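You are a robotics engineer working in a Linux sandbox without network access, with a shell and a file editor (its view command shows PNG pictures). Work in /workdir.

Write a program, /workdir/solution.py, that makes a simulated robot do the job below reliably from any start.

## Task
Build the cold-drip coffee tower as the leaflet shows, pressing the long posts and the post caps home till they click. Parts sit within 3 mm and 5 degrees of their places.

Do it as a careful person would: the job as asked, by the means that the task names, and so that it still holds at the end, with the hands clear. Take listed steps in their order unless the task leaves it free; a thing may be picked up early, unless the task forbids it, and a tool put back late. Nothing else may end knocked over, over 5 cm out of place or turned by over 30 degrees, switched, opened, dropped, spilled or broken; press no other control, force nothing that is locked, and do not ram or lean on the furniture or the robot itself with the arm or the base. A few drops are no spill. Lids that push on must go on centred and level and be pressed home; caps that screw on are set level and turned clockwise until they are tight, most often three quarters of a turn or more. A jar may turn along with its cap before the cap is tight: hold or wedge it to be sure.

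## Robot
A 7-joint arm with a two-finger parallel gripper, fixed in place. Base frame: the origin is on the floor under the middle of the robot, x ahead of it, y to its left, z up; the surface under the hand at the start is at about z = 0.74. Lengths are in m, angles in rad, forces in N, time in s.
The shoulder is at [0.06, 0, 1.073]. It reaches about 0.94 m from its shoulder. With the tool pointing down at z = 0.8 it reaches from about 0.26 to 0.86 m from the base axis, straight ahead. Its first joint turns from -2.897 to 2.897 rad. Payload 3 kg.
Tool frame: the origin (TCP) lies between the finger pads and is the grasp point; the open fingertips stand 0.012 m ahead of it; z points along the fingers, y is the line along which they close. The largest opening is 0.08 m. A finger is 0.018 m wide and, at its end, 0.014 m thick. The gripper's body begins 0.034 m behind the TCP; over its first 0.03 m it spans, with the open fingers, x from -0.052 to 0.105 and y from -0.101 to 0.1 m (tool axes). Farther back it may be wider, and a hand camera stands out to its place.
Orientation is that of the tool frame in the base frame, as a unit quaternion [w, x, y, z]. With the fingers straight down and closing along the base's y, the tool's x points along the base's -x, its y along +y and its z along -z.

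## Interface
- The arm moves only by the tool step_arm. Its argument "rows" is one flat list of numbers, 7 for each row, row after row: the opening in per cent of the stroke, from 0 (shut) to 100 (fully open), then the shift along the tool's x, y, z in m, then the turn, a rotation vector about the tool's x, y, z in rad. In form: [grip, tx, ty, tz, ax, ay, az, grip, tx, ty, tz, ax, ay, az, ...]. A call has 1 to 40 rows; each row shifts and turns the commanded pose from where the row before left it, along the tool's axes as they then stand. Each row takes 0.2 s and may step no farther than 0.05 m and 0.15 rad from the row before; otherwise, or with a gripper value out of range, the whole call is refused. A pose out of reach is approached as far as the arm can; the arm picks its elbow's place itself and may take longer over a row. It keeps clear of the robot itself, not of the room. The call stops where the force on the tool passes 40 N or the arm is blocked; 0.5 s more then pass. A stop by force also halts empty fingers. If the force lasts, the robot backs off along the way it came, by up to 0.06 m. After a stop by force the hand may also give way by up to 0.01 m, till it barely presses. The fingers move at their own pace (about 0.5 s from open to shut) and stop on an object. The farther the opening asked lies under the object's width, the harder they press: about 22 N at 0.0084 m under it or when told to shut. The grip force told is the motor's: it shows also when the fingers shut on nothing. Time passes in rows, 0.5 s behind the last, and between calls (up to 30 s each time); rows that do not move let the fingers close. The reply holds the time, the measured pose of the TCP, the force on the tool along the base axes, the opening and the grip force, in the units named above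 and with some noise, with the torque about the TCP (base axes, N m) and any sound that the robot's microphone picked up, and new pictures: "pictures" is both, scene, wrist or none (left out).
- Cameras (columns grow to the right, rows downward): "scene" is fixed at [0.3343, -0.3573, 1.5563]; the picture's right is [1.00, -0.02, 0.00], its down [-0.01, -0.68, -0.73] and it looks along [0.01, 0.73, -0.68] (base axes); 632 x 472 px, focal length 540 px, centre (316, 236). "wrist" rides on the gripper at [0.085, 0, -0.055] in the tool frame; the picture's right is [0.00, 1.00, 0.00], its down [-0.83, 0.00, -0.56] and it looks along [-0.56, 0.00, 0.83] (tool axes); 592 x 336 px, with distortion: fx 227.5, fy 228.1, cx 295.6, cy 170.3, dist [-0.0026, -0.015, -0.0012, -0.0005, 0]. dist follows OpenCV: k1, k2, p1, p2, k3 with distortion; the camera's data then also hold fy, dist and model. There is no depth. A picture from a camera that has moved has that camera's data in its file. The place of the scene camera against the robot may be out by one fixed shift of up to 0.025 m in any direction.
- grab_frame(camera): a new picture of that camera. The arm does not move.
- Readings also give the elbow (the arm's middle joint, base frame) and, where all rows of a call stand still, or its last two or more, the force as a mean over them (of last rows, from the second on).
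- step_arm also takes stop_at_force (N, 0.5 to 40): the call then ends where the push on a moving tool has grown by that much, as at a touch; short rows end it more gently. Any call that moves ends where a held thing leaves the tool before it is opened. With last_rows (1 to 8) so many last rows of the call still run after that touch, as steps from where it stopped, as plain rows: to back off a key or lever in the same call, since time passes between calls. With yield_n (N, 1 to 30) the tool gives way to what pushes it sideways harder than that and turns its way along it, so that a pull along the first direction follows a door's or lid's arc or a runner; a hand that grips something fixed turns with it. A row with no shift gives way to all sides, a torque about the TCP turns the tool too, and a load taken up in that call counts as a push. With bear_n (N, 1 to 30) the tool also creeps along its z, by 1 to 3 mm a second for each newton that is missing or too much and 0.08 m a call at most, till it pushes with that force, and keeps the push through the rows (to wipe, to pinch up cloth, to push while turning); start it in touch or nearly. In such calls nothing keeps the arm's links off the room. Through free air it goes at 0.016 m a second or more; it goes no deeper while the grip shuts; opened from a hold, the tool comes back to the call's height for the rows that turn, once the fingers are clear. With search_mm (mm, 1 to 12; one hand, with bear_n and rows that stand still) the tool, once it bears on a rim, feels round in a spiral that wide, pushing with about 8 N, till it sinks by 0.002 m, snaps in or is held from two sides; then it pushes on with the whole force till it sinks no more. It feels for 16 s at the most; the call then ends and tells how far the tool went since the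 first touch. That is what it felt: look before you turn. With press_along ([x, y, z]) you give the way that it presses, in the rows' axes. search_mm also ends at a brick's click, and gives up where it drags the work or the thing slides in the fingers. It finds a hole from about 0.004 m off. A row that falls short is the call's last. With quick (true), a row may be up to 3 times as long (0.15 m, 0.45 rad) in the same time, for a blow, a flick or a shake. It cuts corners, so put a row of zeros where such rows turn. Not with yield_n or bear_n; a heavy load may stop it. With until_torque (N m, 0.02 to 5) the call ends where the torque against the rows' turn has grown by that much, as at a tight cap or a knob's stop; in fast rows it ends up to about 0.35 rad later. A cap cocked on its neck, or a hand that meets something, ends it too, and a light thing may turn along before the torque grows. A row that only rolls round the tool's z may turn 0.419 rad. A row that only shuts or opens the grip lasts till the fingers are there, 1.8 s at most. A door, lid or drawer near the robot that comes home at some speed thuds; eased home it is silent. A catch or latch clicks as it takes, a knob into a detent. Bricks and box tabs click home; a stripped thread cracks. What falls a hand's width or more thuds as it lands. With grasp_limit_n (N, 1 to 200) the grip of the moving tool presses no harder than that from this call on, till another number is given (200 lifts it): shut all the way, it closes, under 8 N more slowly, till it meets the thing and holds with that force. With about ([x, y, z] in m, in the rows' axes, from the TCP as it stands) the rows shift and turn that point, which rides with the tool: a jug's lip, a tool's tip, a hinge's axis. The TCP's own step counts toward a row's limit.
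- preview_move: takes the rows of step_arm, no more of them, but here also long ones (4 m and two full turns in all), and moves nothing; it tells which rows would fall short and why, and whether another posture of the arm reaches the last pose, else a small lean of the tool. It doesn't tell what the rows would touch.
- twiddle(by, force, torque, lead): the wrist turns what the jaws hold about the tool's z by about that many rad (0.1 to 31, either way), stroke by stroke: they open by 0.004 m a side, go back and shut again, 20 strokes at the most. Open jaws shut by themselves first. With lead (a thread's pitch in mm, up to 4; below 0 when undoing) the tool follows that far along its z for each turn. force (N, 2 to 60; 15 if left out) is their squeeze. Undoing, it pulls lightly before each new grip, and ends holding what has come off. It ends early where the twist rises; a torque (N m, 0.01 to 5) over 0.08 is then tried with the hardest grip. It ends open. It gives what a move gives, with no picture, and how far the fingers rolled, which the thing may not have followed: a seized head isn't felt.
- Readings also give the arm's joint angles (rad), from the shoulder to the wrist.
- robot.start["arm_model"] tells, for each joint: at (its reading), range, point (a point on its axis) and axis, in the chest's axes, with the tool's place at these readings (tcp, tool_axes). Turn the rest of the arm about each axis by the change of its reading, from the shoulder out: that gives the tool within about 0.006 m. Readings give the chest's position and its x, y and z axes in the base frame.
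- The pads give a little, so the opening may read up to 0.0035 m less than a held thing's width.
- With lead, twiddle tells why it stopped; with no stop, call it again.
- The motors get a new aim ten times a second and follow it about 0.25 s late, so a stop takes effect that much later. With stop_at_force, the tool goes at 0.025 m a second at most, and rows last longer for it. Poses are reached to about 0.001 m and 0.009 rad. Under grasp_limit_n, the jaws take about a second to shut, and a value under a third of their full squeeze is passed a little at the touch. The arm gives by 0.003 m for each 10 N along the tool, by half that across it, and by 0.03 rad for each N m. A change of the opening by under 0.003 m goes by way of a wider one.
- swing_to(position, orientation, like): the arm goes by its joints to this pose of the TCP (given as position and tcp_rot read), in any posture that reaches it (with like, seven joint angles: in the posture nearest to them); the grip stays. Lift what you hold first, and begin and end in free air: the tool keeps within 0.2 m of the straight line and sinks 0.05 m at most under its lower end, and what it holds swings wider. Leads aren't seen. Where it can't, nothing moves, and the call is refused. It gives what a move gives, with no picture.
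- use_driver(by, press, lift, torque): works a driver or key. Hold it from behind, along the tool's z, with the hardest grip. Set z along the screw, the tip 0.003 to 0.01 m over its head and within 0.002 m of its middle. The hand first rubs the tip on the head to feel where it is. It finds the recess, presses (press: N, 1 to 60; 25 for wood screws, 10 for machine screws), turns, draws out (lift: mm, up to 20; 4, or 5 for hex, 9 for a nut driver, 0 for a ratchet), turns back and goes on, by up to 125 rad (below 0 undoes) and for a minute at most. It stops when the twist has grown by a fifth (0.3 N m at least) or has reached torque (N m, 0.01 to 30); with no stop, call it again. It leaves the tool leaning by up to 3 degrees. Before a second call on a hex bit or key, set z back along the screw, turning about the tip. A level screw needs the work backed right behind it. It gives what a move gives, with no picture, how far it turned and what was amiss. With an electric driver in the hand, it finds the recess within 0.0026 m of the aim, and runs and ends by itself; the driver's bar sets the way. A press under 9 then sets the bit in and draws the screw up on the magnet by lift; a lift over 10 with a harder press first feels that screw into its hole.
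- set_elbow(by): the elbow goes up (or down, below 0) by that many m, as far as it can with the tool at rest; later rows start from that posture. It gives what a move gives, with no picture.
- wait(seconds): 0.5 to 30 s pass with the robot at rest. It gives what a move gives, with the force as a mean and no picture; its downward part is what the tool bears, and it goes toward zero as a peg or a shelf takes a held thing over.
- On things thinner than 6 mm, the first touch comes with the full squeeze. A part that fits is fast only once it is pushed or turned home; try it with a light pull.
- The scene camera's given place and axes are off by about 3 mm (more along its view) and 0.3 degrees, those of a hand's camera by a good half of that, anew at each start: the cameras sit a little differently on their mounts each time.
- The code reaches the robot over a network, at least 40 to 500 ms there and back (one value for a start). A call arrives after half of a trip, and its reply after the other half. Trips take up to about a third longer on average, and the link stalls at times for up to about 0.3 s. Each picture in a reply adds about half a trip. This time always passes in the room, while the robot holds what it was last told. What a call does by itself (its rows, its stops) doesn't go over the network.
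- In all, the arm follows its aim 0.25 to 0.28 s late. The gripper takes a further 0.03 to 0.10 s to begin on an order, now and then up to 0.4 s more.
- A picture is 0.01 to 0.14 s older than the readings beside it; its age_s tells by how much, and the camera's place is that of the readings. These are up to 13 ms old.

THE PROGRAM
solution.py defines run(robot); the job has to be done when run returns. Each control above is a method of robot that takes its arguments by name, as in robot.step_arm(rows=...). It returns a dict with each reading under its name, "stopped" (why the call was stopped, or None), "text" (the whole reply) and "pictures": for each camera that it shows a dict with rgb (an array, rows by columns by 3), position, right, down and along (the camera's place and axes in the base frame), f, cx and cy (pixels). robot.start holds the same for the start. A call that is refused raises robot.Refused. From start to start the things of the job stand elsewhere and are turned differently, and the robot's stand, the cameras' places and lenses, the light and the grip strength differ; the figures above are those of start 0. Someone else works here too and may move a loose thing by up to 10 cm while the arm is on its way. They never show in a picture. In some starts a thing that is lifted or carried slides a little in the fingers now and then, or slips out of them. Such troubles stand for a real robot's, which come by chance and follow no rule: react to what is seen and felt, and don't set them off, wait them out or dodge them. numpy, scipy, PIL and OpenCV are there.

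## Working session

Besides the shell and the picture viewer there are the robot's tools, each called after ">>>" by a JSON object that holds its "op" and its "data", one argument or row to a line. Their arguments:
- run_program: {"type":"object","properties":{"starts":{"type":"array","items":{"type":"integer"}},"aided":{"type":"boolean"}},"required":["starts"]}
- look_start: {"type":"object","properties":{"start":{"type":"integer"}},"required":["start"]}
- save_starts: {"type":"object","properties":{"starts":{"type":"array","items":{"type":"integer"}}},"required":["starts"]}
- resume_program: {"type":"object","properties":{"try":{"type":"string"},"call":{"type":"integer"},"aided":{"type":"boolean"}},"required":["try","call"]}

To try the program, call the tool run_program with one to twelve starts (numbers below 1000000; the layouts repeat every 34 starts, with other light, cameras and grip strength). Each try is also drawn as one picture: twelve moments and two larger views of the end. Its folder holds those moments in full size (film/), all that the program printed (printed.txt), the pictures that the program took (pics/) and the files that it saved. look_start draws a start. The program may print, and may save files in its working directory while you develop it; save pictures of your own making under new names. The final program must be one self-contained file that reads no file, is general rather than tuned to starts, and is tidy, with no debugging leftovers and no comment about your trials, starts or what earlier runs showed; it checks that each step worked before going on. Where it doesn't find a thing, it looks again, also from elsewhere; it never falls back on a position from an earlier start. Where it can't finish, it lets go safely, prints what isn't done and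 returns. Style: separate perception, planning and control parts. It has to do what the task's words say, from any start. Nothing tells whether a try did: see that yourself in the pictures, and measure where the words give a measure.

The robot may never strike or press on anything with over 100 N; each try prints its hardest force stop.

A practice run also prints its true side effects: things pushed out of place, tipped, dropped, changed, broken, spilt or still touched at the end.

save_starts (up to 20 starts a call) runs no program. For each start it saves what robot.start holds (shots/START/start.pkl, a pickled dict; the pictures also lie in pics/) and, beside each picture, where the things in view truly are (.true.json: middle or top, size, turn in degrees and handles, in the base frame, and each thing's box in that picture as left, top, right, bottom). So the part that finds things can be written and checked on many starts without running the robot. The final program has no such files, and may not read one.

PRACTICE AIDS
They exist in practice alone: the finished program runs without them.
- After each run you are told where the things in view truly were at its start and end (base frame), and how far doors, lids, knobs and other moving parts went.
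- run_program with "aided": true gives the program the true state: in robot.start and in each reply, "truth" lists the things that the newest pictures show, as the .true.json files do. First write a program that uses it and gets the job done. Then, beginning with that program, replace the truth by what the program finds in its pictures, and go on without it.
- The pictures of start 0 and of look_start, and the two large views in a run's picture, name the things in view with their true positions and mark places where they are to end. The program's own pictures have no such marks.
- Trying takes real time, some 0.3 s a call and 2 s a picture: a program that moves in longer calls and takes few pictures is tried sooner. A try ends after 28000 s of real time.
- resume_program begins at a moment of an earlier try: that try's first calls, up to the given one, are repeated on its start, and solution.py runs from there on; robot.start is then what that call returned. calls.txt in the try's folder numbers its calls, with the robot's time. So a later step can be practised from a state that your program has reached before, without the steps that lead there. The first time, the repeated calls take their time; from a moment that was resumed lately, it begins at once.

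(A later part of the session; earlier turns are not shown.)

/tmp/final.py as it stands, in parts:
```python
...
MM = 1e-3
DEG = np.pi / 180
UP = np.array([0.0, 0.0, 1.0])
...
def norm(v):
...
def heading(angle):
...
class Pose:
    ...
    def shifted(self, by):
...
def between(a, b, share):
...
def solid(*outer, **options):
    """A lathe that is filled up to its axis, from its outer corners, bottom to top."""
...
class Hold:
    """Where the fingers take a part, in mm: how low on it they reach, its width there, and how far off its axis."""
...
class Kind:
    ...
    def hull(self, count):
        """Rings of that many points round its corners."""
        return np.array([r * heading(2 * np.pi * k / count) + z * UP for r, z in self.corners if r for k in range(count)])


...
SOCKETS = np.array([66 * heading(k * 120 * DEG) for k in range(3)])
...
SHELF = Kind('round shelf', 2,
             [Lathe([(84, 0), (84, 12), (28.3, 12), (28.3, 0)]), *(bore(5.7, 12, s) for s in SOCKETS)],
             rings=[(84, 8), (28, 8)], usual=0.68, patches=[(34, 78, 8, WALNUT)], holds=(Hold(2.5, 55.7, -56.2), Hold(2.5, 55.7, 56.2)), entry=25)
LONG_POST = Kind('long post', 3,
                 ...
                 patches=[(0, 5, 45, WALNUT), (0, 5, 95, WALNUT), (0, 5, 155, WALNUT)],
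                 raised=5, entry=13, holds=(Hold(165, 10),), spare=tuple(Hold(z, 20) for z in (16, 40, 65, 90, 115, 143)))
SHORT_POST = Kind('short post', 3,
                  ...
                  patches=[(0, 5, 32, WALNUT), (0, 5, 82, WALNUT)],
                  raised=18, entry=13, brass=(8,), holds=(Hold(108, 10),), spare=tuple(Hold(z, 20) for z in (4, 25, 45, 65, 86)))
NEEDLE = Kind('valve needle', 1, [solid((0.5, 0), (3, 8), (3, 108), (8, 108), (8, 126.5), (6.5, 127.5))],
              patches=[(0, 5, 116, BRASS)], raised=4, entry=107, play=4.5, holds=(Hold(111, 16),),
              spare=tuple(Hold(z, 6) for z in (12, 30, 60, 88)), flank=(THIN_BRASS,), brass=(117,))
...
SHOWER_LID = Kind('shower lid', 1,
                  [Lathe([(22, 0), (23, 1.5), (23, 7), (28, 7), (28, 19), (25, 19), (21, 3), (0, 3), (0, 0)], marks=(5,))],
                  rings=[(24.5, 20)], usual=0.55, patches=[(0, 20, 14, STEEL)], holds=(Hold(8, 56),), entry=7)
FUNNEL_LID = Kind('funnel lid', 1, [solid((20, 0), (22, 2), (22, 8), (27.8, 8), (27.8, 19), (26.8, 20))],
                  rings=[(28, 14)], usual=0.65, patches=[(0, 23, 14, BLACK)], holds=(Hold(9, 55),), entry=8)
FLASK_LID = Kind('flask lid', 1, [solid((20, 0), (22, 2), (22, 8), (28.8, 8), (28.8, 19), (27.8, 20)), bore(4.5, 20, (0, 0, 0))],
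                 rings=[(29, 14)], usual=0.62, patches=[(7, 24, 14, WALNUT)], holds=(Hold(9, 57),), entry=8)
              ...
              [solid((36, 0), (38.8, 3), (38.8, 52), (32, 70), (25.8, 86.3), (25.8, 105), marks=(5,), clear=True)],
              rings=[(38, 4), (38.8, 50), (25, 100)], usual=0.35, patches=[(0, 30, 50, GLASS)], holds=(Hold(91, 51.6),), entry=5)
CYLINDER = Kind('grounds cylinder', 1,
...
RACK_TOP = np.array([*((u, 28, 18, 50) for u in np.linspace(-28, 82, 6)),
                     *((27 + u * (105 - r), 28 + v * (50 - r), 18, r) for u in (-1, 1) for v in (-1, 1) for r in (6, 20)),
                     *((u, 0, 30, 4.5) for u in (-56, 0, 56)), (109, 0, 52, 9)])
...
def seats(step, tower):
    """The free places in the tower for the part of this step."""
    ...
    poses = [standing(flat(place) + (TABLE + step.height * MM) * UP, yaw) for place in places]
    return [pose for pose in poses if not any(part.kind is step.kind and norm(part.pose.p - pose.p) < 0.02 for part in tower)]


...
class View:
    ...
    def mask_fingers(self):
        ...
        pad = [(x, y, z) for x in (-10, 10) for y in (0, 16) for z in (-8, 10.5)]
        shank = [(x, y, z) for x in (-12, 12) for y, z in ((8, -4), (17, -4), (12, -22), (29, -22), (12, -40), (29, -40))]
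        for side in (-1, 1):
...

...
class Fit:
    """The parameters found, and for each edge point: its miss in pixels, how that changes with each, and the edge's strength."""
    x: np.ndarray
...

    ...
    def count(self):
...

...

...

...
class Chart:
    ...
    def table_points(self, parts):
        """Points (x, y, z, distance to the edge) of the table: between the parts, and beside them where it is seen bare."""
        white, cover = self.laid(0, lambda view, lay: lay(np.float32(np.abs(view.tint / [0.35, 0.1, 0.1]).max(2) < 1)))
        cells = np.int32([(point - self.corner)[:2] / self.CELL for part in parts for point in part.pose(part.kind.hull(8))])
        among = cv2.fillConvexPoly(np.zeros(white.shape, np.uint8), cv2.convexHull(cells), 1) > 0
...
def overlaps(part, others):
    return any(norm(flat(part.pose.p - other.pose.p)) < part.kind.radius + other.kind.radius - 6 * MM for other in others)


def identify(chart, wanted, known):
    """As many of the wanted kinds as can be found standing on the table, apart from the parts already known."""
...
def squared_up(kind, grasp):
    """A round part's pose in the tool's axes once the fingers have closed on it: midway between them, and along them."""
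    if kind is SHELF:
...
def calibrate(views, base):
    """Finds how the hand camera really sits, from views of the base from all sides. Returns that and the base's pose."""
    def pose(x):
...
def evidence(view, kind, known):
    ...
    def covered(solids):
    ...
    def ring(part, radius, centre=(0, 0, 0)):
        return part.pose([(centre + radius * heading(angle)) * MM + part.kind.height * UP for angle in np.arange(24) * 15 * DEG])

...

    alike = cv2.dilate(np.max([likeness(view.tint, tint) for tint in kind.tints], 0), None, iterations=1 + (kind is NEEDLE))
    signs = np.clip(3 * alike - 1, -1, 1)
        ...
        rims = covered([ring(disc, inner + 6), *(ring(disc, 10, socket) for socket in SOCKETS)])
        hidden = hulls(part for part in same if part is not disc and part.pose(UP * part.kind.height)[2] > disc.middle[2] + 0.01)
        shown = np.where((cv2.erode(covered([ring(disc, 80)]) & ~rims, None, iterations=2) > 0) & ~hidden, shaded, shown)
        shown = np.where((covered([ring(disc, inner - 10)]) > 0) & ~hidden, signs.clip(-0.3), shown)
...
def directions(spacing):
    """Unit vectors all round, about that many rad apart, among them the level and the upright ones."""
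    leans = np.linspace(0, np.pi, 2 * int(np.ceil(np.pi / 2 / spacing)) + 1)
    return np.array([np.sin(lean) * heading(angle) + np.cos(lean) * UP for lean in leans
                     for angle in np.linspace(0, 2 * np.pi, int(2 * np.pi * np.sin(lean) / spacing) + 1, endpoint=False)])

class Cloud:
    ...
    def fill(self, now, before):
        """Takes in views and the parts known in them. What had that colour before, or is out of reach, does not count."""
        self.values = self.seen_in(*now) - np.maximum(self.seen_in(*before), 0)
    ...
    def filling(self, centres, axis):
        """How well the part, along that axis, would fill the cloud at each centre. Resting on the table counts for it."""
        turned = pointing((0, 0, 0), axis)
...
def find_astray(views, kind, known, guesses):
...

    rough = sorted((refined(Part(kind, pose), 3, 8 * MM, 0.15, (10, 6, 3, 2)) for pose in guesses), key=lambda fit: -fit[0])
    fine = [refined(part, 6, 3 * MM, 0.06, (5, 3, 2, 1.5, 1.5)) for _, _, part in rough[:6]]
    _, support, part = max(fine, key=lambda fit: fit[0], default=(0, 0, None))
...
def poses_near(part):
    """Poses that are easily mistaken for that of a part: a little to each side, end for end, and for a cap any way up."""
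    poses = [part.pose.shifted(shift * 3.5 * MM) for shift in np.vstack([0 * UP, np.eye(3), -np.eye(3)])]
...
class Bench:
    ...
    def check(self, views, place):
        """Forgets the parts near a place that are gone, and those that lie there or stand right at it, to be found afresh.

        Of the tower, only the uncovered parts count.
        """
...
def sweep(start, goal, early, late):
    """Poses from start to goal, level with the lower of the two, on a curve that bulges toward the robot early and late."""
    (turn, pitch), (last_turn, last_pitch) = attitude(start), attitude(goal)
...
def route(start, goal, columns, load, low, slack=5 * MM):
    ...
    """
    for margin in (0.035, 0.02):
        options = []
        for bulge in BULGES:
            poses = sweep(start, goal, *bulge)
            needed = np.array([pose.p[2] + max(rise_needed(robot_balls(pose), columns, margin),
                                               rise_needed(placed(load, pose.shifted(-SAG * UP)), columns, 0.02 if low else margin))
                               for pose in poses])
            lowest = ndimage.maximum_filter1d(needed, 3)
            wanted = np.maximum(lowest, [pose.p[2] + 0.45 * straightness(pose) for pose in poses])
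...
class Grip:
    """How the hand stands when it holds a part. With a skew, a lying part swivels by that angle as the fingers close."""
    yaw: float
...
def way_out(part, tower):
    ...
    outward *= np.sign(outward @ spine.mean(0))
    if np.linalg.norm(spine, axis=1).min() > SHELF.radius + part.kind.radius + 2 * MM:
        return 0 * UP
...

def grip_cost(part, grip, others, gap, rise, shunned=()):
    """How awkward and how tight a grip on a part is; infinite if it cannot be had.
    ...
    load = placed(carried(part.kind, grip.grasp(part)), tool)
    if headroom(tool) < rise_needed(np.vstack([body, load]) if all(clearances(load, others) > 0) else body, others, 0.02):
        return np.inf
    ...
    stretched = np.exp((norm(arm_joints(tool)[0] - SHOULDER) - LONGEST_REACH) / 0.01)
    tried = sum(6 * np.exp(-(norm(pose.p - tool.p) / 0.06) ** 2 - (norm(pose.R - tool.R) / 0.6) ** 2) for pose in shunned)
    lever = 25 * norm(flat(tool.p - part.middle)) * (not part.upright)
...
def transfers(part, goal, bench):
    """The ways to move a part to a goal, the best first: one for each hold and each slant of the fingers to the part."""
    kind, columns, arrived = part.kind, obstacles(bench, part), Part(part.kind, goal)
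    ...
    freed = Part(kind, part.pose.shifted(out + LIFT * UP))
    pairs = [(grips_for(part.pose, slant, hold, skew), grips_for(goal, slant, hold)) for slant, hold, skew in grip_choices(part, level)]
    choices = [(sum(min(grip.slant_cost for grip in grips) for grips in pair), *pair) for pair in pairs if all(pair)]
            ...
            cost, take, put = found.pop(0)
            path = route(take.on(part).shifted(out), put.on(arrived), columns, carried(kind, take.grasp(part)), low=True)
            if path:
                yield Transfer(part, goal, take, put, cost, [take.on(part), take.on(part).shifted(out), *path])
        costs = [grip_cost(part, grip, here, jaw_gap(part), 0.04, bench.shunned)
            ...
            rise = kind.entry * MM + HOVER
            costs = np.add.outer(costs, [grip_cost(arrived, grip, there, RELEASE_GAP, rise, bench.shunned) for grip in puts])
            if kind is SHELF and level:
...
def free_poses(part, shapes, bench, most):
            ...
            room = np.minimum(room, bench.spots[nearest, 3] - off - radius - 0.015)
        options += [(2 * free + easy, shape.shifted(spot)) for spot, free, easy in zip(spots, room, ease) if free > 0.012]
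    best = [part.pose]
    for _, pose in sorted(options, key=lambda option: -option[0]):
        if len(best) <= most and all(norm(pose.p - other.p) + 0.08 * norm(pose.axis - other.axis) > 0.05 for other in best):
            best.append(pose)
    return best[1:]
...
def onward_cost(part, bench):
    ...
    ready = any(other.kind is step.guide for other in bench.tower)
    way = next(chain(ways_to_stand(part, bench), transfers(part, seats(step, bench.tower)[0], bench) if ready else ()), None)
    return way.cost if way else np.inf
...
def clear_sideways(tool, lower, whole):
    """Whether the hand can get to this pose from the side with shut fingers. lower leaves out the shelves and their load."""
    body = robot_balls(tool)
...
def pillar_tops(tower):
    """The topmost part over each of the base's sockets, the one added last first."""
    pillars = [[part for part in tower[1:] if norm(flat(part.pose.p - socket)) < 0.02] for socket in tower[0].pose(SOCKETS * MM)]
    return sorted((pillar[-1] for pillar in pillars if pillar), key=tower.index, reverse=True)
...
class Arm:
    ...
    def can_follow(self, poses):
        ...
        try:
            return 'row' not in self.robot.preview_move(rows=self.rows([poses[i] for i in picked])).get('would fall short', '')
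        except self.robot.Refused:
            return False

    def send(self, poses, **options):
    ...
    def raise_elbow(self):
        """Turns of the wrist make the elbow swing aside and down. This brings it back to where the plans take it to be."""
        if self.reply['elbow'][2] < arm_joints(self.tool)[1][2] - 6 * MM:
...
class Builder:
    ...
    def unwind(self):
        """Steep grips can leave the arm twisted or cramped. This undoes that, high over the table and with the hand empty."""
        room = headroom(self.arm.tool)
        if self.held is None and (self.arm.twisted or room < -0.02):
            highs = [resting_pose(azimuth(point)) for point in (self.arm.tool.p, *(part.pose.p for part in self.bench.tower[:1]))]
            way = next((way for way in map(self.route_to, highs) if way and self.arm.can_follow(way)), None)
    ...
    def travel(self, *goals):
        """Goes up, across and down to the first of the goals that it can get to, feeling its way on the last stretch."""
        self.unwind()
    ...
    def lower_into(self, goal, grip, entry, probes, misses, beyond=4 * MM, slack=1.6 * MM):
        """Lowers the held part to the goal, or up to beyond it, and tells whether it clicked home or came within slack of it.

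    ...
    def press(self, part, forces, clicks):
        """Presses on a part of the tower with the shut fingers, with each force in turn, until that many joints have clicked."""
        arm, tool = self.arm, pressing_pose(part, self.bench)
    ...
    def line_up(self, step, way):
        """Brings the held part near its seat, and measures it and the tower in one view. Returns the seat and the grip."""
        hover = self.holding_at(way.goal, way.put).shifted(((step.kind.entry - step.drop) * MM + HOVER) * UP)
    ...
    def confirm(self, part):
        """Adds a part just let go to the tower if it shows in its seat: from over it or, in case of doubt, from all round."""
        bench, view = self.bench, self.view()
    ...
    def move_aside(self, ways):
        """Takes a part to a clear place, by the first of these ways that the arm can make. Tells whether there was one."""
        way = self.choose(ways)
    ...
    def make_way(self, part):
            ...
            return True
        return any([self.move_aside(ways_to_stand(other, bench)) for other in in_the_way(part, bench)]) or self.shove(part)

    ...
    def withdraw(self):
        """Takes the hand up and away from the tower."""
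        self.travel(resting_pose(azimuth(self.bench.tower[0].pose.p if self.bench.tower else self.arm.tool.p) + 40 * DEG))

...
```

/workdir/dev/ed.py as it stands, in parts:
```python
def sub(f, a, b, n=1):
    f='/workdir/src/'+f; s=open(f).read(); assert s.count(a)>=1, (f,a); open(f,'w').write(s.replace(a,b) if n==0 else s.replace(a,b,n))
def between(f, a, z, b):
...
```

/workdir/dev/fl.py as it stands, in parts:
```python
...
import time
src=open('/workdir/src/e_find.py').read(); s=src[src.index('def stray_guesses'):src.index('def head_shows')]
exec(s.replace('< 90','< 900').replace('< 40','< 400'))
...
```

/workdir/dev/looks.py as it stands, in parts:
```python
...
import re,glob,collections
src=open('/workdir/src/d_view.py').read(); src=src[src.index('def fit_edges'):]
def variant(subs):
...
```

```bash
cd /workdir; cat > /tmp/e10.py <<'EOF'
from ed import *
def brk(f, tail, indent):
    """break the line before `tail`"""
    s=open('/workdir/src/'+f).read(); assert s.count(' '+tail)==1,(f,tail,s.count(' '+tail))
    sub(f,' '+tail,'\n'+' '*indent+tail)
c,d,e,p,g,h='c_kit.py','d_view.py','e_find.py','f_plan.py','g_arm.py','h_job.py'
brk(c,'for r, z in self.corners if r for k',25)
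brk(c,'holds=(Hold(2.5, 55.7, -56.2)',13)
brk(c,'spare=tuple(Hold(z, 20) for z in (16,',17)
brk(c,'spare=tuple(Hold(z, 20) for z in (4,',18)
sub(c,'(0, 3), (0, 0)], marks=(5,))]','(0, 3), (0, 0)],\n                         marks=(5,))]')
brk(c,'[solid((20, 0), (22, 2), (22, 8), (28.8, 8)',17)
brk(c,'holds=(Hold(91, 51.6),)',14)
brk(c,'for u in (-1, 1) for v in (-1, 1)',23)
brk(c,'if not any(part.kind is step.kind and norm',12)
brk(d,'for y, z in ((8, -4)',17)
sub(d,"""The parameters found, and for each edge point: its miss in pixels, how that changes with each, and the edge's strength.""","""The parameters found and, for each edge point, its miss in pixels, the slopes of that, and its strength.""")
sub(e,'Points (x, y, z, distance to the edge) of the table: between the parts, and beside them where it is seen bare.','Points (x, y, z, distance to the edge) of the table: among the parts, and beside them where it is bare.')
brk(e,'for part in parts for point in part.pose(part.kind.hull(8))',26)
brk(e,'for other in others)\n\n\ndef identify(',15)
sub(e,"A round part's pose in the tool's axes once the fingers have closed on it: midway between them, and along them.","A round part's pose in the tool's axes once the fingers have closed on it: midway between and along them.")
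sub(e,"Finds how the hand camera really sits, from views of the base from all sides. Returns that and the base's pose.","Finds how the hand camera really sits, from views all round the base. Returns that, the base's pose, the fit.")
brk(e,'for angle in np.arange(24) * 15 * DEG',26)
brk(e,'iterations=1 + (kind is NEEDLE)',23)
brk(e,'if part is not disc and part.pose(UP',23)
sub(e,'''        shown = np.where((cv2.erode(covered([ring(disc, 80)]) & ~rims, None, iterations=2) > 0) & ~hidden, shaded, shown)''','''        top = cv2.erode(covered([ring(disc, 80)]) & ~rims, None, iterations=2) > 0
        shown = np.where(top & ~hidden, shaded, shown)''')
sub(e,'''    return np.array([np.sin(lean) * heading(angle) + np.cos(lean) * UP for lean in leans
                     for angle in np.linspace(0, 2 * np.pi, int(2 * np.pi * np.sin(lean) / spacing) + 1, endpoint=False)])''','''    counts = (2 * np.pi * np.sin(leans) / spacing).astype(int) + 1
    return np.array([np.sin(lean) * heading(angle) + np.cos(lean) * UP for lean, count in zip(leans, counts)
                     for angle in np.linspace(0, 2 * np.pi, count, endpoint=False)])''')
sub(e,'Takes in views and the parts known in them. What had that colour before, or is out of reach, does not count.','Takes in views and the parts known in them. What had that colour before or is out of reach is left out.')
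sub(e,'How well the part, along that axis, would fill the cloud at each centre. Resting on the table counts for it.','How well the part, along that axis, would fill the cloud at each centre; better if it rests on the table.')
sub(e,'for pose in guesses), key=lambda fit: -fit[0])','for pose in guesses),\n                   key=lambda fit: -fit[0])')
sub(e,'Poses that are easily mistaken for that of a part: a little to each side, end for end, and for a cap any way up.','Poses easily mistaken for that of a part: a little to each side, end for end, and for a cap any way up.')
sub(e,'''Forgets the parts near a place that are gone, and those that lie there or stand right at it, to be found afresh.

        Of the tower, only the uncovered parts count.''','''Forgets the parts near a place that are gone, and those that lie there or stand right at it.

        They have to be found afresh. Of the tower, only the uncovered parts count.''')
sub(p,'Poses from start to goal, level with the lower of the two, on a curve that bulges toward the robot early and late.','Poses from start to goal, level with the lower, on a curve that bulges toward the robot early and late.')
sub(p,'''            needed = np.array([pose.p[2] + max(rise_needed(robot_balls(pose), columns, margin),
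                                               rise_needed(placed(load, pose.shifted(-SAG * UP)), columns, 0.02 if low else margin))
                               for pose in poses])
''','''            needed = np.array([clear_height(pose, margin) for pose in poses])
''')
sub(p,'''    for margin in (0.035, 0.02):
''','''    def clear_height(pose, margin):
        hanging = placed(load, pose.shifted(-SAG * UP))
        return pose.p[2] + max(rise_needed(robot_balls(pose), columns, margin),
                               rise_needed(hanging, columns, 0.02 if low else margin))

    for margin in (0.035, 0.02):
''')
sub(p,'How the hand stands when it holds a part. With a skew, a lying part swivels by that angle as the fingers close.','How the hand stands when it holds a part. A lying part swivels by the skew as the fingers close.')
between(p,'''    if np.linalg.norm(spine, axis=1).min() > SHELF.radius''','''def grip_cost(''','''    covered = SHELF.radius + part.kind.radius
    if np.linalg.norm(spine, axis=1).min() > covered + 2 * MM:
        return 0 * UP
    return next((length * outward for length in np.arange(0, 0.3, 0.005)
                 if np.linalg.norm(spine + length * outward, axis=1).min() > covered + 0.012), 0 * UP)


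''')
sub(p,'''    if headroom(tool) < rise_needed(np.vstack([body, load]) if all(clearances(load, others) > 0) else body, others, 0.02):''','''    lifted = np.vstack([body, load]) if all(clearances(load, others) > 0) else body
    if headroom(tool) < rise_needed(lifted, others, 0.02):''')
brk(p,'for pose in shunned)',16)
sub(p,'The ways to move a part to a goal, the best first: one for each hold and each slant of the fingers to the part.','The ways to move a part to a goal, the best first: one for each hold and each slant of the fingers.')
brk(p,'for slant, hold, skew in grip_choices(part, level)',13)
sub(p,'''            path = route(take.on(part).shifted(out), put.on(arrived), columns, carried(kind, take.grasp(part)), low=True)
            if path:
                yield Transfer(part, goal, take, put, cost, [take.on(part), take.on(part).shifted(out), *path])''','''            tool = take.on(part)
            path = route(tool.shifted(out), put.on(arrived), columns, carried(kind, take.grasp(part)), low=True)
            if path:
                yield Transfer(part, goal, take, put, cost, [tool, tool.shifted(out), *path])''')
sub(p,'''            costs = np.add.outer(costs, [grip_cost(arrived, grip, there, RELEASE_GAP, rise, bench.shunned) for grip in puts])''','''            put_costs = [grip_cost(arrived, grip, there, RELEASE_GAP, rise, bench.shunned) for grip in puts]
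            costs = np.add.outer(costs, put_costs)''')
brk(p,'for spot, free, easy in zip',20)
sub(p,'''        if len(best) <= most and all(norm(pose.p - other.p) + 0.08 * norm(pose.axis - other.axis) > 0.05 for other in best):''','''        if len(best) <= most and all(norm(pose.p - other.p) + 0.08 * norm(pose.axis - other.axis) > 0.05
                                     for other in best):''')
sub(p,'''    way = next(chain(ways_to_stand(part, bench), transfers(part, seats(step, bench.tower)[0], bench) if ready else ()), None)''','''    to_seat = transfers(part, seats(step, bench.tower)[0], bench) if ready else ()
    way = next(chain(ways_to_stand(part, bench), to_seat), None)''')
sub(p,'Whether the hand can get to this pose from the side with shut fingers. lower leaves out the shelves and their load.','Whether the shut hand can get to this pose from the side. lower leaves out the shelves and their load.')
brk(p,'for socket in tower[0].pose(SOCKETS * MM)',15)
sub(g,'''            return 'row' not in self.robot.preview_move(rows=self.rows([poses[i] for i in picked])).get('would fall short', '')
        except self.robot.Refused:
            return False
''','''            preview = self.robot.preview_move(rows=self.rows([poses[i] for i in picked]))
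        except self.robot.Refused:
            return False
        return 'row' not in preview.get('would fall short', '')
''')
sub(g,'Turns of the wrist make the elbow swing aside and down. This brings it back to where the plans take it to be.','Turns of the wrist swing the elbow aside and down. This brings it back to where the plans take it to be.')
sub(h,'Steep grips can leave the arm twisted or cramped. This undoes that, high over the table and with the hand empty.','Steep grips can leave the arm twisted or cramped. This undoes that, high up and with the hand empty.')
sub(h,'''            highs = [resting_pose(azimuth(point)) for point in (self.arm.tool.p, *(part.pose.p for part in self.bench.tower[:1]))]''','''            places = [self.arm.tool, *(base.pose for base in self.bench.tower[:1])]
            highs = [resting_pose(azimuth(place.p)) for place in places]''')
sub(h,'Goes up, across and down to the first of the goals that it can get to, feeling its way on the last stretch.','Goes up, across and down to the first of the goals that it can get to, feeling its way at the end.')
sub(h,'Lowers the held part to the goal, or up to beyond it, and tells whether it clicked home or came within slack of it.','Lowers the held part to the goal, or up to beyond it. Tells whether it clicked home or came within slack.')
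sub(h,'Presses on a part of the tower with the shut fingers, with each force in turn, until that many joints have clicked.','Presses on a part with the shut fingers, with each force in turn, until that many joints have clicked.')
sub(h,'Brings the held part near its seat, and measures it and the tower in one view. Returns the seat and the grip.','Brings the held part near its seat, and measures it and the tower in one view. Returns seat and grip.')
sub(h,'Adds a part just let go to the tower if it shows in its seat: from over it or, in case of doubt, from all round.','Adds a part just let go to the tower if it shows in its seat: from over it or, if in doubt, all round.')
sub(h,'Takes a part to a clear place, by the first of these ways that the arm can make. Tells whether there was one.','Takes a part to a clear place, by the first of these ways that the arm can make. Tells whether it did.')
sub(h,'''        return any([self.move_aside(ways_to_stand(other, bench)) for other in in_the_way(part, bench)]) or self.shove(part)''','''        moved = [self.move_aside(ways_to_stand(other, bench)) for other in in_the_way(part, bench)]
        return any(moved) or self.shove(part)''')
sub(h,'''        self.travel(resting_pose(azimuth(self.bench.tower[0].pose.p if self.bench.tower else self.arm.tool.p) + 40 * DEG))''','''        place = self.bench.tower[0].pose if self.bench.tower else self.arm.tool
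        self.travel(resting_pose(azimuth(place.p) + 40 * DEG))''')
EOF
cd dev; PYTHONPATH=. python /tmp/e10.py; cd ..; awk 'length>120{print FILENAME":"FNR": "$0}' src/*.py; cat src/*.py > /tmp/final.py; python dev/unused.py; OMP_NUM_THREADS=1 python dev/plan.py 0 10 21; python - <<'EOF'
import sys; sys.path.insert(0,'/tmp'); import final, numpy as np
print([len(final.directions(s)) for s in (.8,.5,.13)])
EOF
dev/mk.sh
```

```text
unused def run
Counter({115: 37, 120: 8})
0 r0.56  | 47 47 47 | 9s
10 r0.77 vane:27/8 | 47 47 47 | 10s
21 r0.70  | 47 47 47 | 10s
[22, 67, 813]
built
```

```bash
cd /workdir && ls && cat dev/mk.sh && wc -l src/*.py solution.py && ls runs | tail -5
```

```text
dev
pics
runs
shots
solution.py
src
src_026
src_031
src_034
src_039
start0
view
#!/bin/bash
cd /workdir; cat src/*.py dev/debug.py $@ > solution.py; python -c "import solution" && echo built
   120 src/a_geom.py
    85 src/b_shape.py
   206 src/c_kit.py
   201 src/d_view.py
   585 src/e_find.py
   593 src/f_plan.py
   151 src/g_arm.py
   506 src/h_job.py
  2538 solution.py
  4985 total
040_start144
040_start145
040_start147
040_start148
040_start214
```

```bash
cd /workdir && bash dev/mk.sh && cat src/h_job.py
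```

```text
built


# ============================================================== the job

LOOK_HEIGHT = 15 * MM
CLOSE_REACHES = (12, 8, 5, 3, 2, 1.5)
TOUCH, NUDGE = 3.5, 8
CLICK_FORCES, REFIT_FORCES = (14, 22, 30), (3.5, 8, 3.5, 14, 3.5, 22)
PROBES = (1, 4, 6, 8)   # how often a part is tried in its seat after each new look at it
SETBACKS = 14


class Builder:
    def __init__(self, robot):
        self.arm, self.bench = Arm(robot), Bench()
        self.scene = View(robot.start['pictures']['scene'])
        self.correction = np.zeros(6)   # of the hand camera's place
        self.held = None                # the part in the fingers, its pose in the tool's axes
        self.way = None                 # the transfer begun last
        self.slid = 0.0                 # how far it has been seen to slide down since
        self.changed = True             # whether parts have come to new places since the last look ahead
        self.sweeps = 0                 # how often the table has been searched, each time from a little elsewhere

    # ---------------------------------------------------------- getting about

    def load(self):
        balls = fingers(self.arm.jaws if self.held is None else self.arm.opening)
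        return balls if self.held is None else np.vstack([balls, carried(self.held.kind, self.held.pose)])

    def raised(self, pose, margin):
        """The pose, as much higher as it takes for the arm and its load to be clear of everything."""
        balls = np.vstack([robot_balls(pose), placed(self.load(), pose)])
        return pose.shifted(rise_needed(balls, obstacles(self.bench), margin) * UP)

    def vantage(self, pose):
        """The pose, as much higher and nearer to the robot as it takes to be clear of everything and within reach."""
        while headroom(self.raised(pose, 0.04)) < 0 and outreach(pose.p) > 0.5:
            pose = pose.shifted(-0.01 * heading(azimuth(pose.p)))
        return self.raised(pose, 0.04)

    def route_to(self, goal):
        """Poses that lead to the goal, straight or else by way of a high place; None if there are none."""
        start, columns, load = self.arm.aim, obstacles(self.bench), self.load()
        high = resting_pose(azimuth(start.p + goal.p - SHOULDER))
        for slack, stops in product((5 * MM, 11 * MM, 17 * MM), ([start, goal], [start, high, goal])):
            legs = [route(a, b, columns, load, self.held is not None, slack) for a, b in zip(stops, stops[1:])]
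            if all(legs):
                return list(chain(*legs))
        return None

    def unwind(self):
        """Steep grips can leave the arm twisted or cramped. This undoes that, high up and with the hand empty."""
        room = headroom(self.arm.tool)
        if self.held is None and (self.arm.twisted or room < -0.02):
            places = [self.arm.tool, *(base.pose for base in self.bench.tower[:1])]
            highs = [resting_pose(azimuth(place.p)) for place in places]
            way = next((way for way in map(self.route_to, highs) if way and self.arm.can_follow(way)), None)
            if way:
                self.arm.move(way[0], *way)
            else:
                self.arm.climb(min(highs[0].p[2], self.arm.tool.p[2] + abs(room)))
            self.arm.swing_to(resting_pose(azimuth(self.arm.tool.p)))

    def travel(self, *goals):
        """Goes up, across and down to the first of the goals that it can get to, feeling its way at the end."""
        self.unwind()
        poses = next(filter(None, map(self.route_to, goals)), None)
        if poses is None:
            raise Trouble('the arm has no clear way')
        self.arm.move(poses[0], *poses[:-1])
        self.arm.raise_elbow()
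        if self.arm.feel(poses[-1].p - self.arm.aim.p, 5, stride=0.005):
            raise Trouble('the hand met something on its way down')

    def choose(self, ways):
        """The first of the transfers that the arm can make from here, or None."""
        self.unwind()
        for way in ways:
            if max(abs(way.take.pitch), abs(way.put.pitch)) < 25 * DEG:
                return way
            approach = self.route_to(way.path[0])
            if approach and self.arm.can_follow(approach + way.path):
                return way
        return None

    # ---------------------------------------------------------- looking

    def view(self, *poses):
        return View(self.arm.picture(*poses), self.arm.tool, self.arm.opening, self.correction)

    def views_from(self, poses):
        """A view from each pose, or from near it, with the empty hand. Poses that it cannot get to are left out."""
        views = []
        for pose in poses:
            self.unwind()
            way = self.route_to(self.vantage(pose))
            if way:
                self.arm.move(way[0])
                self.arm.jaws = 4 * MM
                views.append(self.view(*way))
                self.arm.raise_elbow()
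        return views or [self.view()]

    def find_base(self):
        """Roughly where the base is: from the scene camera, or else by looking round."""
        guesses = Chart([self.scene], SHOULDER, 0.9).guesses(BASE, 1)
        ahead = azimuth(self.arm.tool.p)
        for turn in (0, -70, 70):
            if not guesses:
                views = self.views_from(survey_poses(polar(0.55, ahead + turn * DEG, TABLE))[0])
                guesses = Chart(views, SHOULDER, 0.9).guesses(BASE, 1)
        if not guesses:
            raise Trouble('the tower base is nowhere to be seen')
        return guesses[0][0]

    def survey(self):
        """Looks over the whole table, calibrates the hand camera on the base, and finds the parts."""
        middle = self.find_base()
        near, between_rows, far = survey_poses(middle)
        views = self.views_from(near + between_rows)
        twins = self.views_from([pose.nudged([0, shift, 0, 0, 0, 0]) for pose in far for shift in (-0.015, 0.015)])
        views += twins[::2]
        seen = views
        for _ in range(3):
            middle = next((point for point, _ in Chart(seen, middle, 0.25).guesses(BASE, 1)), middle)
            seen = self.views_from(poses_round(middle, 0.24))
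            base = with_sockets(seen, Part(BASE, standing(middle)))
            self.correction, base.pose, fit = calibrate(seen + best_views(views, base, 4), base)
            if fit.support > 0.6:
                break
        else:
            raise Trouble('the tower base could not be measured')
        for view in views + twins + seen:
            view.camera = view.given.nudged(self.correction)
        self.bench.tower = [base]
        self.bench.take_in(Chart(views + seen, middle, 0.7))
        self.bench.clutter = clutter_in(zip(twins[::2], twins[1::2]), self.bench.parts)
        self.search(views + seen)
        self.bench.clutter = clutter_in(zip(twins[::2], twins[1::2]), self.bench.parts)
        self.bench.spots = Chart(views + seen, middle, 0.7).table_points(self.bench.parts)
        self.bench.before = (views + seen, [copy(part) for part in self.bench.parts])

    def search(self, views=()):
        """Looks over the whole table, from two sides if need be, for whatever is missing."""
        middle, views = self.bench.tower[0].pose.p, list(views)
        for turned in (np.pi, 0.0):
            if self.bench.missing():
                self.sweeps += 1
                views += self.views_from(chain(*survey_poses(middle, turned + 0.3 * np.sin(self.sweeps))))
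                self.find_standing(views, middle, 0.7)
        self.find_strays(views, middle, 0.7)

    def look_closer(self, part, views):
        """The part as it shows from close by, whichever way up it is; None if it is not there."""
        others = [other for other in self.bench.parts if other is not part]
        closer = self.views_from(poses_close_to(part.middle, obstacles(self.bench, part)))
        return find_astray(closer + best_views(views, part, 2), part.kind, others, poses_near(part))

    def find_standing(self, views, middle, half):
        """Seeks the missing parts upright on the table, and makes sure that each one found has not in fact toppled."""
        for part in self.bench.take_in(Chart(views, middle, half)):
            seen = self.look_closer(part, views)
            if seen and not seen.upright:
                part.pose = seen.pose

    def find_strays(self, views, middle, half):
        """Seeks the missing parts in any pose, and goes to have a close look at each that the views suggest."""
        for kind in self.bench.missing():
            part = self.bench.stray(views, kind, middle, half)
            part = part and self.look_closer(part, views)
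            if part:
                self.bench.take_back(part)

    def review(self, place):
        """Looks round a place where something went wrong, and finds the parts that are no longer where they were."""
        bench = self.bench
        views = self.views_from(poses_round(place, 0.26))
        if norm(flat(place - bench.tower[0].pose.p)) < 0.15 and not bench.follow_tower(views):
            views += self.views_from(poses_round(bench.tower[0].pose.p, 0.4))
            if not bench.follow_tower(views):
                raise Trouble('the tower is nowhere to be seen')
        bench.check(views, place)
        self.find_standing(views, place, 0.25)
        self.find_strays(views, place, 0.25)
        self.search()
        self.changed = True

    def measure_tower(self, view):
        """Follows the tower if the view shows it to have slid a little."""
        held = [Part(self.held.kind, view.tool @ self.held.pose)] if self.held else []
        motion, fit = locate([view], self.bench.tower, self.bench.loose + held, 2 * MM, 0.02, CLOSE_REACHES[1:])
        if fit.count > 60:
            if fit.support < 0.4:
                raise Trouble('the tower is not where it was')
            self.bench.move_tower(motion)

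    def regrasp(self, grasp):
        self.slid += max(self.arm.tool(self.held.pose.p)[2] - self.arm.tool(grasp.p)[2], 0)
        self.held.pose = grasp

    def measure_grasp(self, *poses):
        view = self.view(*poses)
        self.regrasp(locate_in_hand(view, self.held.kind, self.held.pose))
        return view

    # ---------------------------------------------------------- handling

    def take(self, way):
        """Looks at the part once more from just over it, grips it and lifts it."""
        self.way, part, kind, arm = way, way.part, way.part.kind, self.arm
        tool = way.take.on(part)
        over = (columns_of([part])[:, 2].max() + LOOK_HEIGHT + way.take.depth - tool.p[2]) * UP
        arm.jaws = way.take.opening(jaw_gap(part))
        self.travel(tool.shifted(over))
        turns = kind is SHELF or not part.upright
        motion, fit = locate([self.view()], [part], self.bench.parts, 4 * MM, 0.03 * turns, CLOSE_REACHES)
        if fit.support < 0.45:
            raise Trouble(f'the {kind.name} is not where it was')
        part.pose = motion @ part.pose
        way.take.yaw += motion.yaw
        tool = way.take.on(part)
        if arm.sink_to(tool, TOUCH):
            if arm.tool.p[2] > tool.p[2] + 4 * MM:
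                raise Trouble(f'the fingers met something over the {kind.name}')
            tool = at_height(tool, arm.tool.p[2] + 1.5 * MM)
        arm.settle_at(tool, 1.0 * MM)
        arm.set_jaws(0)
        if abs(arm.opening + 1 * MM - way.take.width) > 2.2 * MM:
            arm.set_jaws(way.take.opening(jaw_gap(part)))
            raise Trouble(f'the fingers did not get hold of the {kind.name}')
        self.held = Part(kind, squared_up(kind, arm.tool.inverse() @ part.pose))
        self.bench.remove(part)
        out, self.slid = way_out(part, self.bench.tower), 0.0
        part.pose = (arm.tool @ self.held.pose if way.take.skew else part.pose).shifted(out)
        self.measure_grasp(*(arm.aim.shifted(share * LIFT * UP) for share in (0.13, 0.33, 0.6, 1)))
        if arm.feel(out, NUDGE, stride=0.005):
            raise Trouble(f'the {kind.name} is caught under the shelf')

    def holding_at(self, goal, grip):
        """The tool's pose, near that grip, at which the held part is at the goal."""
        grasp, R = self.held.pose, hand_down(grip.yaw, grip.pitch)
        R = swing_between(R @ grasp.axis, goal.axis) @ R
        if self.held.kind is SHELF and self.way.part.upright:
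            R = rotation(UP * wrap(goal.yaw - Pose(R=R @ grasp.R).yaw, 120 * DEG)) @ R
        return Pose(goal.p - R @ grasp.p, R)

    def lower_into(self, goal, grip, entry, probes, misses, beyond=4 * MM, slack=1.6 * MM):
        """Lowers the held part to the goal, or up to beyond it. Tells whether it clicked home or came within slack.

        Where it catches on a rim, the place is added to misses, and the part is lifted and tried a little to the side.
        """
        arm, axes, clicks = self.arm, np.array([heading(grip.yaw), heading(grip.yaw + np.pi / 2)]), self.arm.clicks

        def offset():
            return (arm.tool @ self.held.pose).p - goal.p

        for _ in range(probes):
            start = self.holding_at(goal, grip).shifted((entry + 3 * MM) * UP + next_probe(misses) @ axes)
            if not arm.sink_to(start, TOUCH):
                arm.settle_at(start, 0.6 * MM)
                depth = max(beyond, self.slid * (self.slid > 2.5 * MM))
                for force, stride in ((TOUCH, 2 * MM), (NUDGE, 1 * MM)):
                    arm.feel(-(offset()[2] + depth) * UP, force, stride)
                    if offset()[2] < (5 if arm.clicks > clicks else 1.6) * MM:
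                        return True
            self.regrasp(self.held.pose.shifted(slide_in_hand(self.view(), self.held.kind, self.held.pose)))
            if offset()[2] < slack:
                return True
            misses.append(axes @ offset())
            arm.move(arm.aim.shifted(max(entry + 5 * MM - offset()[2], 5 * MM) * UP), stride=0.005, rest=2)
        return False

    def let_go(self):
        """Opens the fingers and draws them up off the part. Returns the part where it was left."""
        part, arm = Part(self.held.kind, self.arm.tool @ self.held.pose), self.arm
        self.held = None
        arm.set_jaws(self.way.put.opening(RELEASE_GAP))
        rise = columns_of([part])[:, 2].max() + 0.025 - arm.aim.p[2]
        higher = np.clip(headroom(arm.aim), rise, rise + 0.035)
        arm.move(arm.aim.shifted(rise * UP), arm.aim.shifted(higher * UP), stride=0.01)
        return part

    def set_down(self, goal, grip, slot=None):
        """Puts the held part on the table, or back in its slot of the rack."""
        entry = self.held.kind.entry * MM if slot else 0.0
        self.travel(self.holding_at(goal, grip).shifted((entry + HOVER) * UP))
        self.measure_grasp()
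        if not slot:
            if not self.arm.sink_to(self.holding_at(goal, grip).shifted(5 * MM * UP), TOUCH):
                self.arm.feel(-(9 * MM + self.slid) * UP, TOUCH)
        elif not self.lower_into(goal, grip, entry, sum(PROBES), []):
            raise Trouble(f'the {self.held.kind.name} does not go back into the rack')
        part = self.let_go()
        self.bench.add(Part(part.kind, goal if slot else Pose(flat(part.pose.p) + goal.p[2] * UP, goal.R), slot))

    def press(self, part, forces, clicks):
        """Presses on a part with the shut fingers, with each force in turn, until that many joints have clicked."""
        arm, tool = self.arm, pressing_pose(part, self.bench)
        if tool is not None:
            arm.jaws = 0
            self.travel(tool.shifted(8 * MM * UP))
            arm.settle_at(tool.shifted(5 * MM * UP), 1.0 * MM)
            for force in forces:
                if arm.clicks < clicks:
                    arm.feel((tool.p[2] - arm.tool.p[2] - 14 * MM) * UP, force, stride=0.001)
            arm.move(tool.shifted(20 * MM * UP), stride=0.01)

    # ---------------------------------------------------------- the steps

    def line_up(self, step, way):
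        """Brings the held part near its seat, and measures it and the tower in one view. Returns seat and grip."""
        hover = self.holding_at(way.goal, way.put).shifted(((step.kind.entry - step.drop) * MM + HOVER) * UP)
        self.travel(self.raised(within_reach(hover.shifted(backdrop_shift(way, hover, self.bench.tower))), 0.02), hover)
        self.measure_tower(self.measure_grasp())
        seat = min(seats(step, self.bench.tower), key=lambda pose: norm(pose.p - way.goal.p))
        grip = replace(way.put, yaw=way.put.yaw + seat.yaw - way.goal.yaw)
        hover = self.holding_at(seat, grip).shifted((step.kind.entry * MM + HOVER) * UP)
        if hover.p[2] > self.arm.tool.p[2] + 3 * MM:
            self.arm.move(self.arm.aim.shifted((hover.p[2] - self.arm.tool.p[2]) * UP))
        return seat, grip

    def fit(self, step, way):
        """Puts the held part into its seat."""
        misses, entry = [], (step.kind.entry - step.drop) * MM
        for probes in PROBES:
            grasp = self.held.pose
            seat, grip = self.line_up(step, way)
            if norm(grasp.p - self.held.pose.p) > 1.5 * MM:
                misses.clear()
            if self.lower_into(seat.shifted(step.drop * MM * UP), grip, entry, probes, misses,
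                               beyond=0.0 if step.drop else 4 * MM, slack=entry / 4 if step.socket else 1.6 * MM):
                break
        else:
            raise Trouble(f'the {step.kind.name} does not go in')
        if step.lead:
            aim = seat.shifted((step.drop * UP + step.lead * heading(grip.yaw)) * MM)
            self.arm.settle_at(self.holding_at(aim, grip), 0.4 * MM)
        self.confirm(Part(step.kind, standing(seat.p, self.let_go().pose.yaw)))

    def confirm(self, part):
        """Adds a part just let go to the tower if it shows in its seat: from over it or, if in doubt, all round."""
        bench, view = self.bench, self.view()
        bench.tower.append(part)
        pose = seated([view], part, bench.parts, 0.5)
        if pose is None:
            views = self.views_from(poses_close_to(part.middle, obstacles(bench, part)))
            pose = seated(best_views(views + [view], part, 4), part, bench.parts, 0.45)
        if pose is None:
            bench.tower.remove(part)
            raise Trouble(f'the {part.kind.name} does not sit right', part.middle)
        self.measure_tower(view)
        part.pose = pose

    def clicks_due(self):
        return sum(step.clicks for step in LEAFLET) - sum(step.clicks for step in steps_left(self.bench.tower))

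    def secure(self):
        """Presses on the pillars in turn, as long as a joint that should be home was last heard to be loose."""
        for force in REFIT_FORCES:
            for part in pillar_tops(self.bench.tower):
                if self.arm.clicks < self.clicks_due():
                    self.press(part, [force], self.clicks_due())

    def move_aside(self, ways):
        """Takes a part to a clear place, by the first of these ways that the arm can make. Tells whether it did."""
        way = self.choose(ways)
        if way:
            self.take(way)
            self.set_down(way.goal, way.put)
            self.bench.staged.append(self.bench.loose[-1].middle)
            if not (way.part.upright and way.goal.lean < UPRIGHT):
                self.review(self.bench.loose[-1].middle)
        return way is not None

    def shove(self, part):
        """Pushes a lying part to where the hand can take it. Tells whether there was a way."""
        arm = self.arm
        for down, start, end in shoves(part, self.bench):
            arm.jaws = 0
            approach = self.route_to(down)
            if approach and arm.can_follow([*approach, start, end]):
                self.travel(down)
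                arm.settle_at(down, 1.0 * MM)
                with suppress(Trouble):
                    if not arm.feel(start.p - down.p, TOUCH, stride=0.004):
                        arm.feel(end.p - start.p, TOUCH, stride=0.004)
                for pose in (start, down):
                    arm.feel(pose.p + 3 * MM * UP - arm.aim.p, NUDGE, stride=0.004)
                self.bench.shunned.append(down)
                self.review(part.middle + (end.p - start.p) / 2)
                return True
        return False

    def make_way(self, part):
        """Moves a part to where the hand can bring it from, or else what stands in its way. Tells whether it could."""
        bench = self.bench
        if self.move_aside(chain(ways_to_stand(part, bench), ways_to_lay(part, bench))):
            return True
        moved = [self.move_aside(ways_to_stand(other, bench)) for other in in_the_way(part, bench)]
        return any(moved) or self.shove(part)

    def prepare(self):
        """Sees to one part that has fallen over or is badly placed. Tells whether there was any."""
        bench = self.bench
        for part in list(bench.loose):
            in_turn, on_top = part.kind is steps_left(bench.tower)[0].kind, perched(part, bench)
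            if part.upright and (in_turn or not on_top):
                continue
            by_tower = norm(flat(part.middle - bench.tower[0].pose.p)) < BASE.radius + part.kind.height / 2
            awkward = onward_cost(part, bench) > EASY if in_turn or part.kind.stands else by_tower or on_top
            if awkward and not bench.is_staged(part) and self.move_aside(ways_to_lay(part, bench)):
                return True
            if self.move_aside(ways_to_stand(part, bench)):
                return True
        return any(self.make_way(part) for part in stranded(bench) if not bench.is_staged(part))

    def advance(self, step):
        """Does the step, or what has to be done before it."""
        if self.bench.tower[-1].kind in (LONG_POST, CAP) and not step.clicks:
            self.secure()
        if self.changed and self.prepare():
            return
        self.changed = False
        wanted = [part for part in self.bench.loose if part.kind is step.kind]
        if not wanted:
            self.search()
            if not any(part.kind is step.kind for part in self.bench.loose):
                raise Lost(f'the {step.kind.name} is nowhere to be seen')
            return
        way = self.choose(ways_to_fit(step, self.bench))
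        if way is None:
            if not any(self.make_way(part) for part in wanted):
                raise Trouble(f'the hand cannot get at the {step.kind.name}', wanted[0].middle)
            return
        self.take(way)
        self.arm.clicks = min(self.arm.clicks, self.clicks_due())
        clicks = self.arm.clicks + 1
        self.fit(step, way)
        if step.clicks and self.arm.clicks < clicks:
            self.press(self.bench.tower[-1], CLICK_FORCES, clicks)

    def free_hand(self):
        """Puts back what is held, and lifts the hand clear."""
        arm = self.arm
        if self.held and arm.opening < self.way.take.width - 5 * MM:
            self.held = None
        self.unwind()
        if arm.feel(self.raised(arm.aim, HOVER).p - arm.aim.p, 12, stride=0.005) and self.held:
            self.let_go()
        if self.held:
            try:
                self.set_down(self.way.part.pose, self.way.take, self.way.part.slot)
            except Trouble as trouble:
                if self.held and not isinstance(trouble, Dropped):
                    arm.feel((TABLE + 0.016 - arm.tool.p[2]) * UP, TOUCH, stride=0.005)
                    self.let_go()
                self.held = None

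    def withdraw(self):
        """Takes the hand up and away from the tower."""
        place = self.bench.tower[0].pose if self.bench.tower else self.arm.tool
        self.travel(resting_pose(azimuth(place.p) + 40 * DEG))

    def build(self):
        """Works through the leaflet. After a setback it looks at what has changed and goes on from there."""
        self.survey()
        place, setbacks = None, 0
        for _ in range(len(LEAFLET) + 3 * SETBACKS):
            try:
                if place is not None:
                    self.free_hand()
                    self.review(place)
                    place = None
                for step in steps_left(self.bench.tower)[:1]:
                    self.advance(step)
                if not steps_left(self.bench.tower):
                    return self.secure()
            except Trouble as trouble:
                print(f'Setback: {trouble}.')
                place = next(point for point in (place, trouble.place, self.arm.tool.p) if point is not None)
                setbacks += 1
                if isinstance(trouble, Dropped):
                    self.held = None
                else:
                    self.bench.shunned += [self.arm.tool, *(self.way.path[:1] if self.way else ())]
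                if setbacks == SETBACKS:
                    break

    def report(self):
        left = [step.kind.name for step in steps_left(self.bench.tower)]
        if left:
            print(f'Not done: these parts are not in the tower: {", ".join(left)}.')
        if self.arm.clicks < self.clicks_due():
            print('Not done: a post or a cap was not heard to click home.')
        elif not left:
            print('The tower is built.')


def run(robot):
    builder = Builder(robot)
    for stage in (builder.build, builder.free_hand, builder.withdraw):
        try:
            stage()
        except Exception as failure:
            print(f'Stopped: {failure}.')
    builder.report()
```

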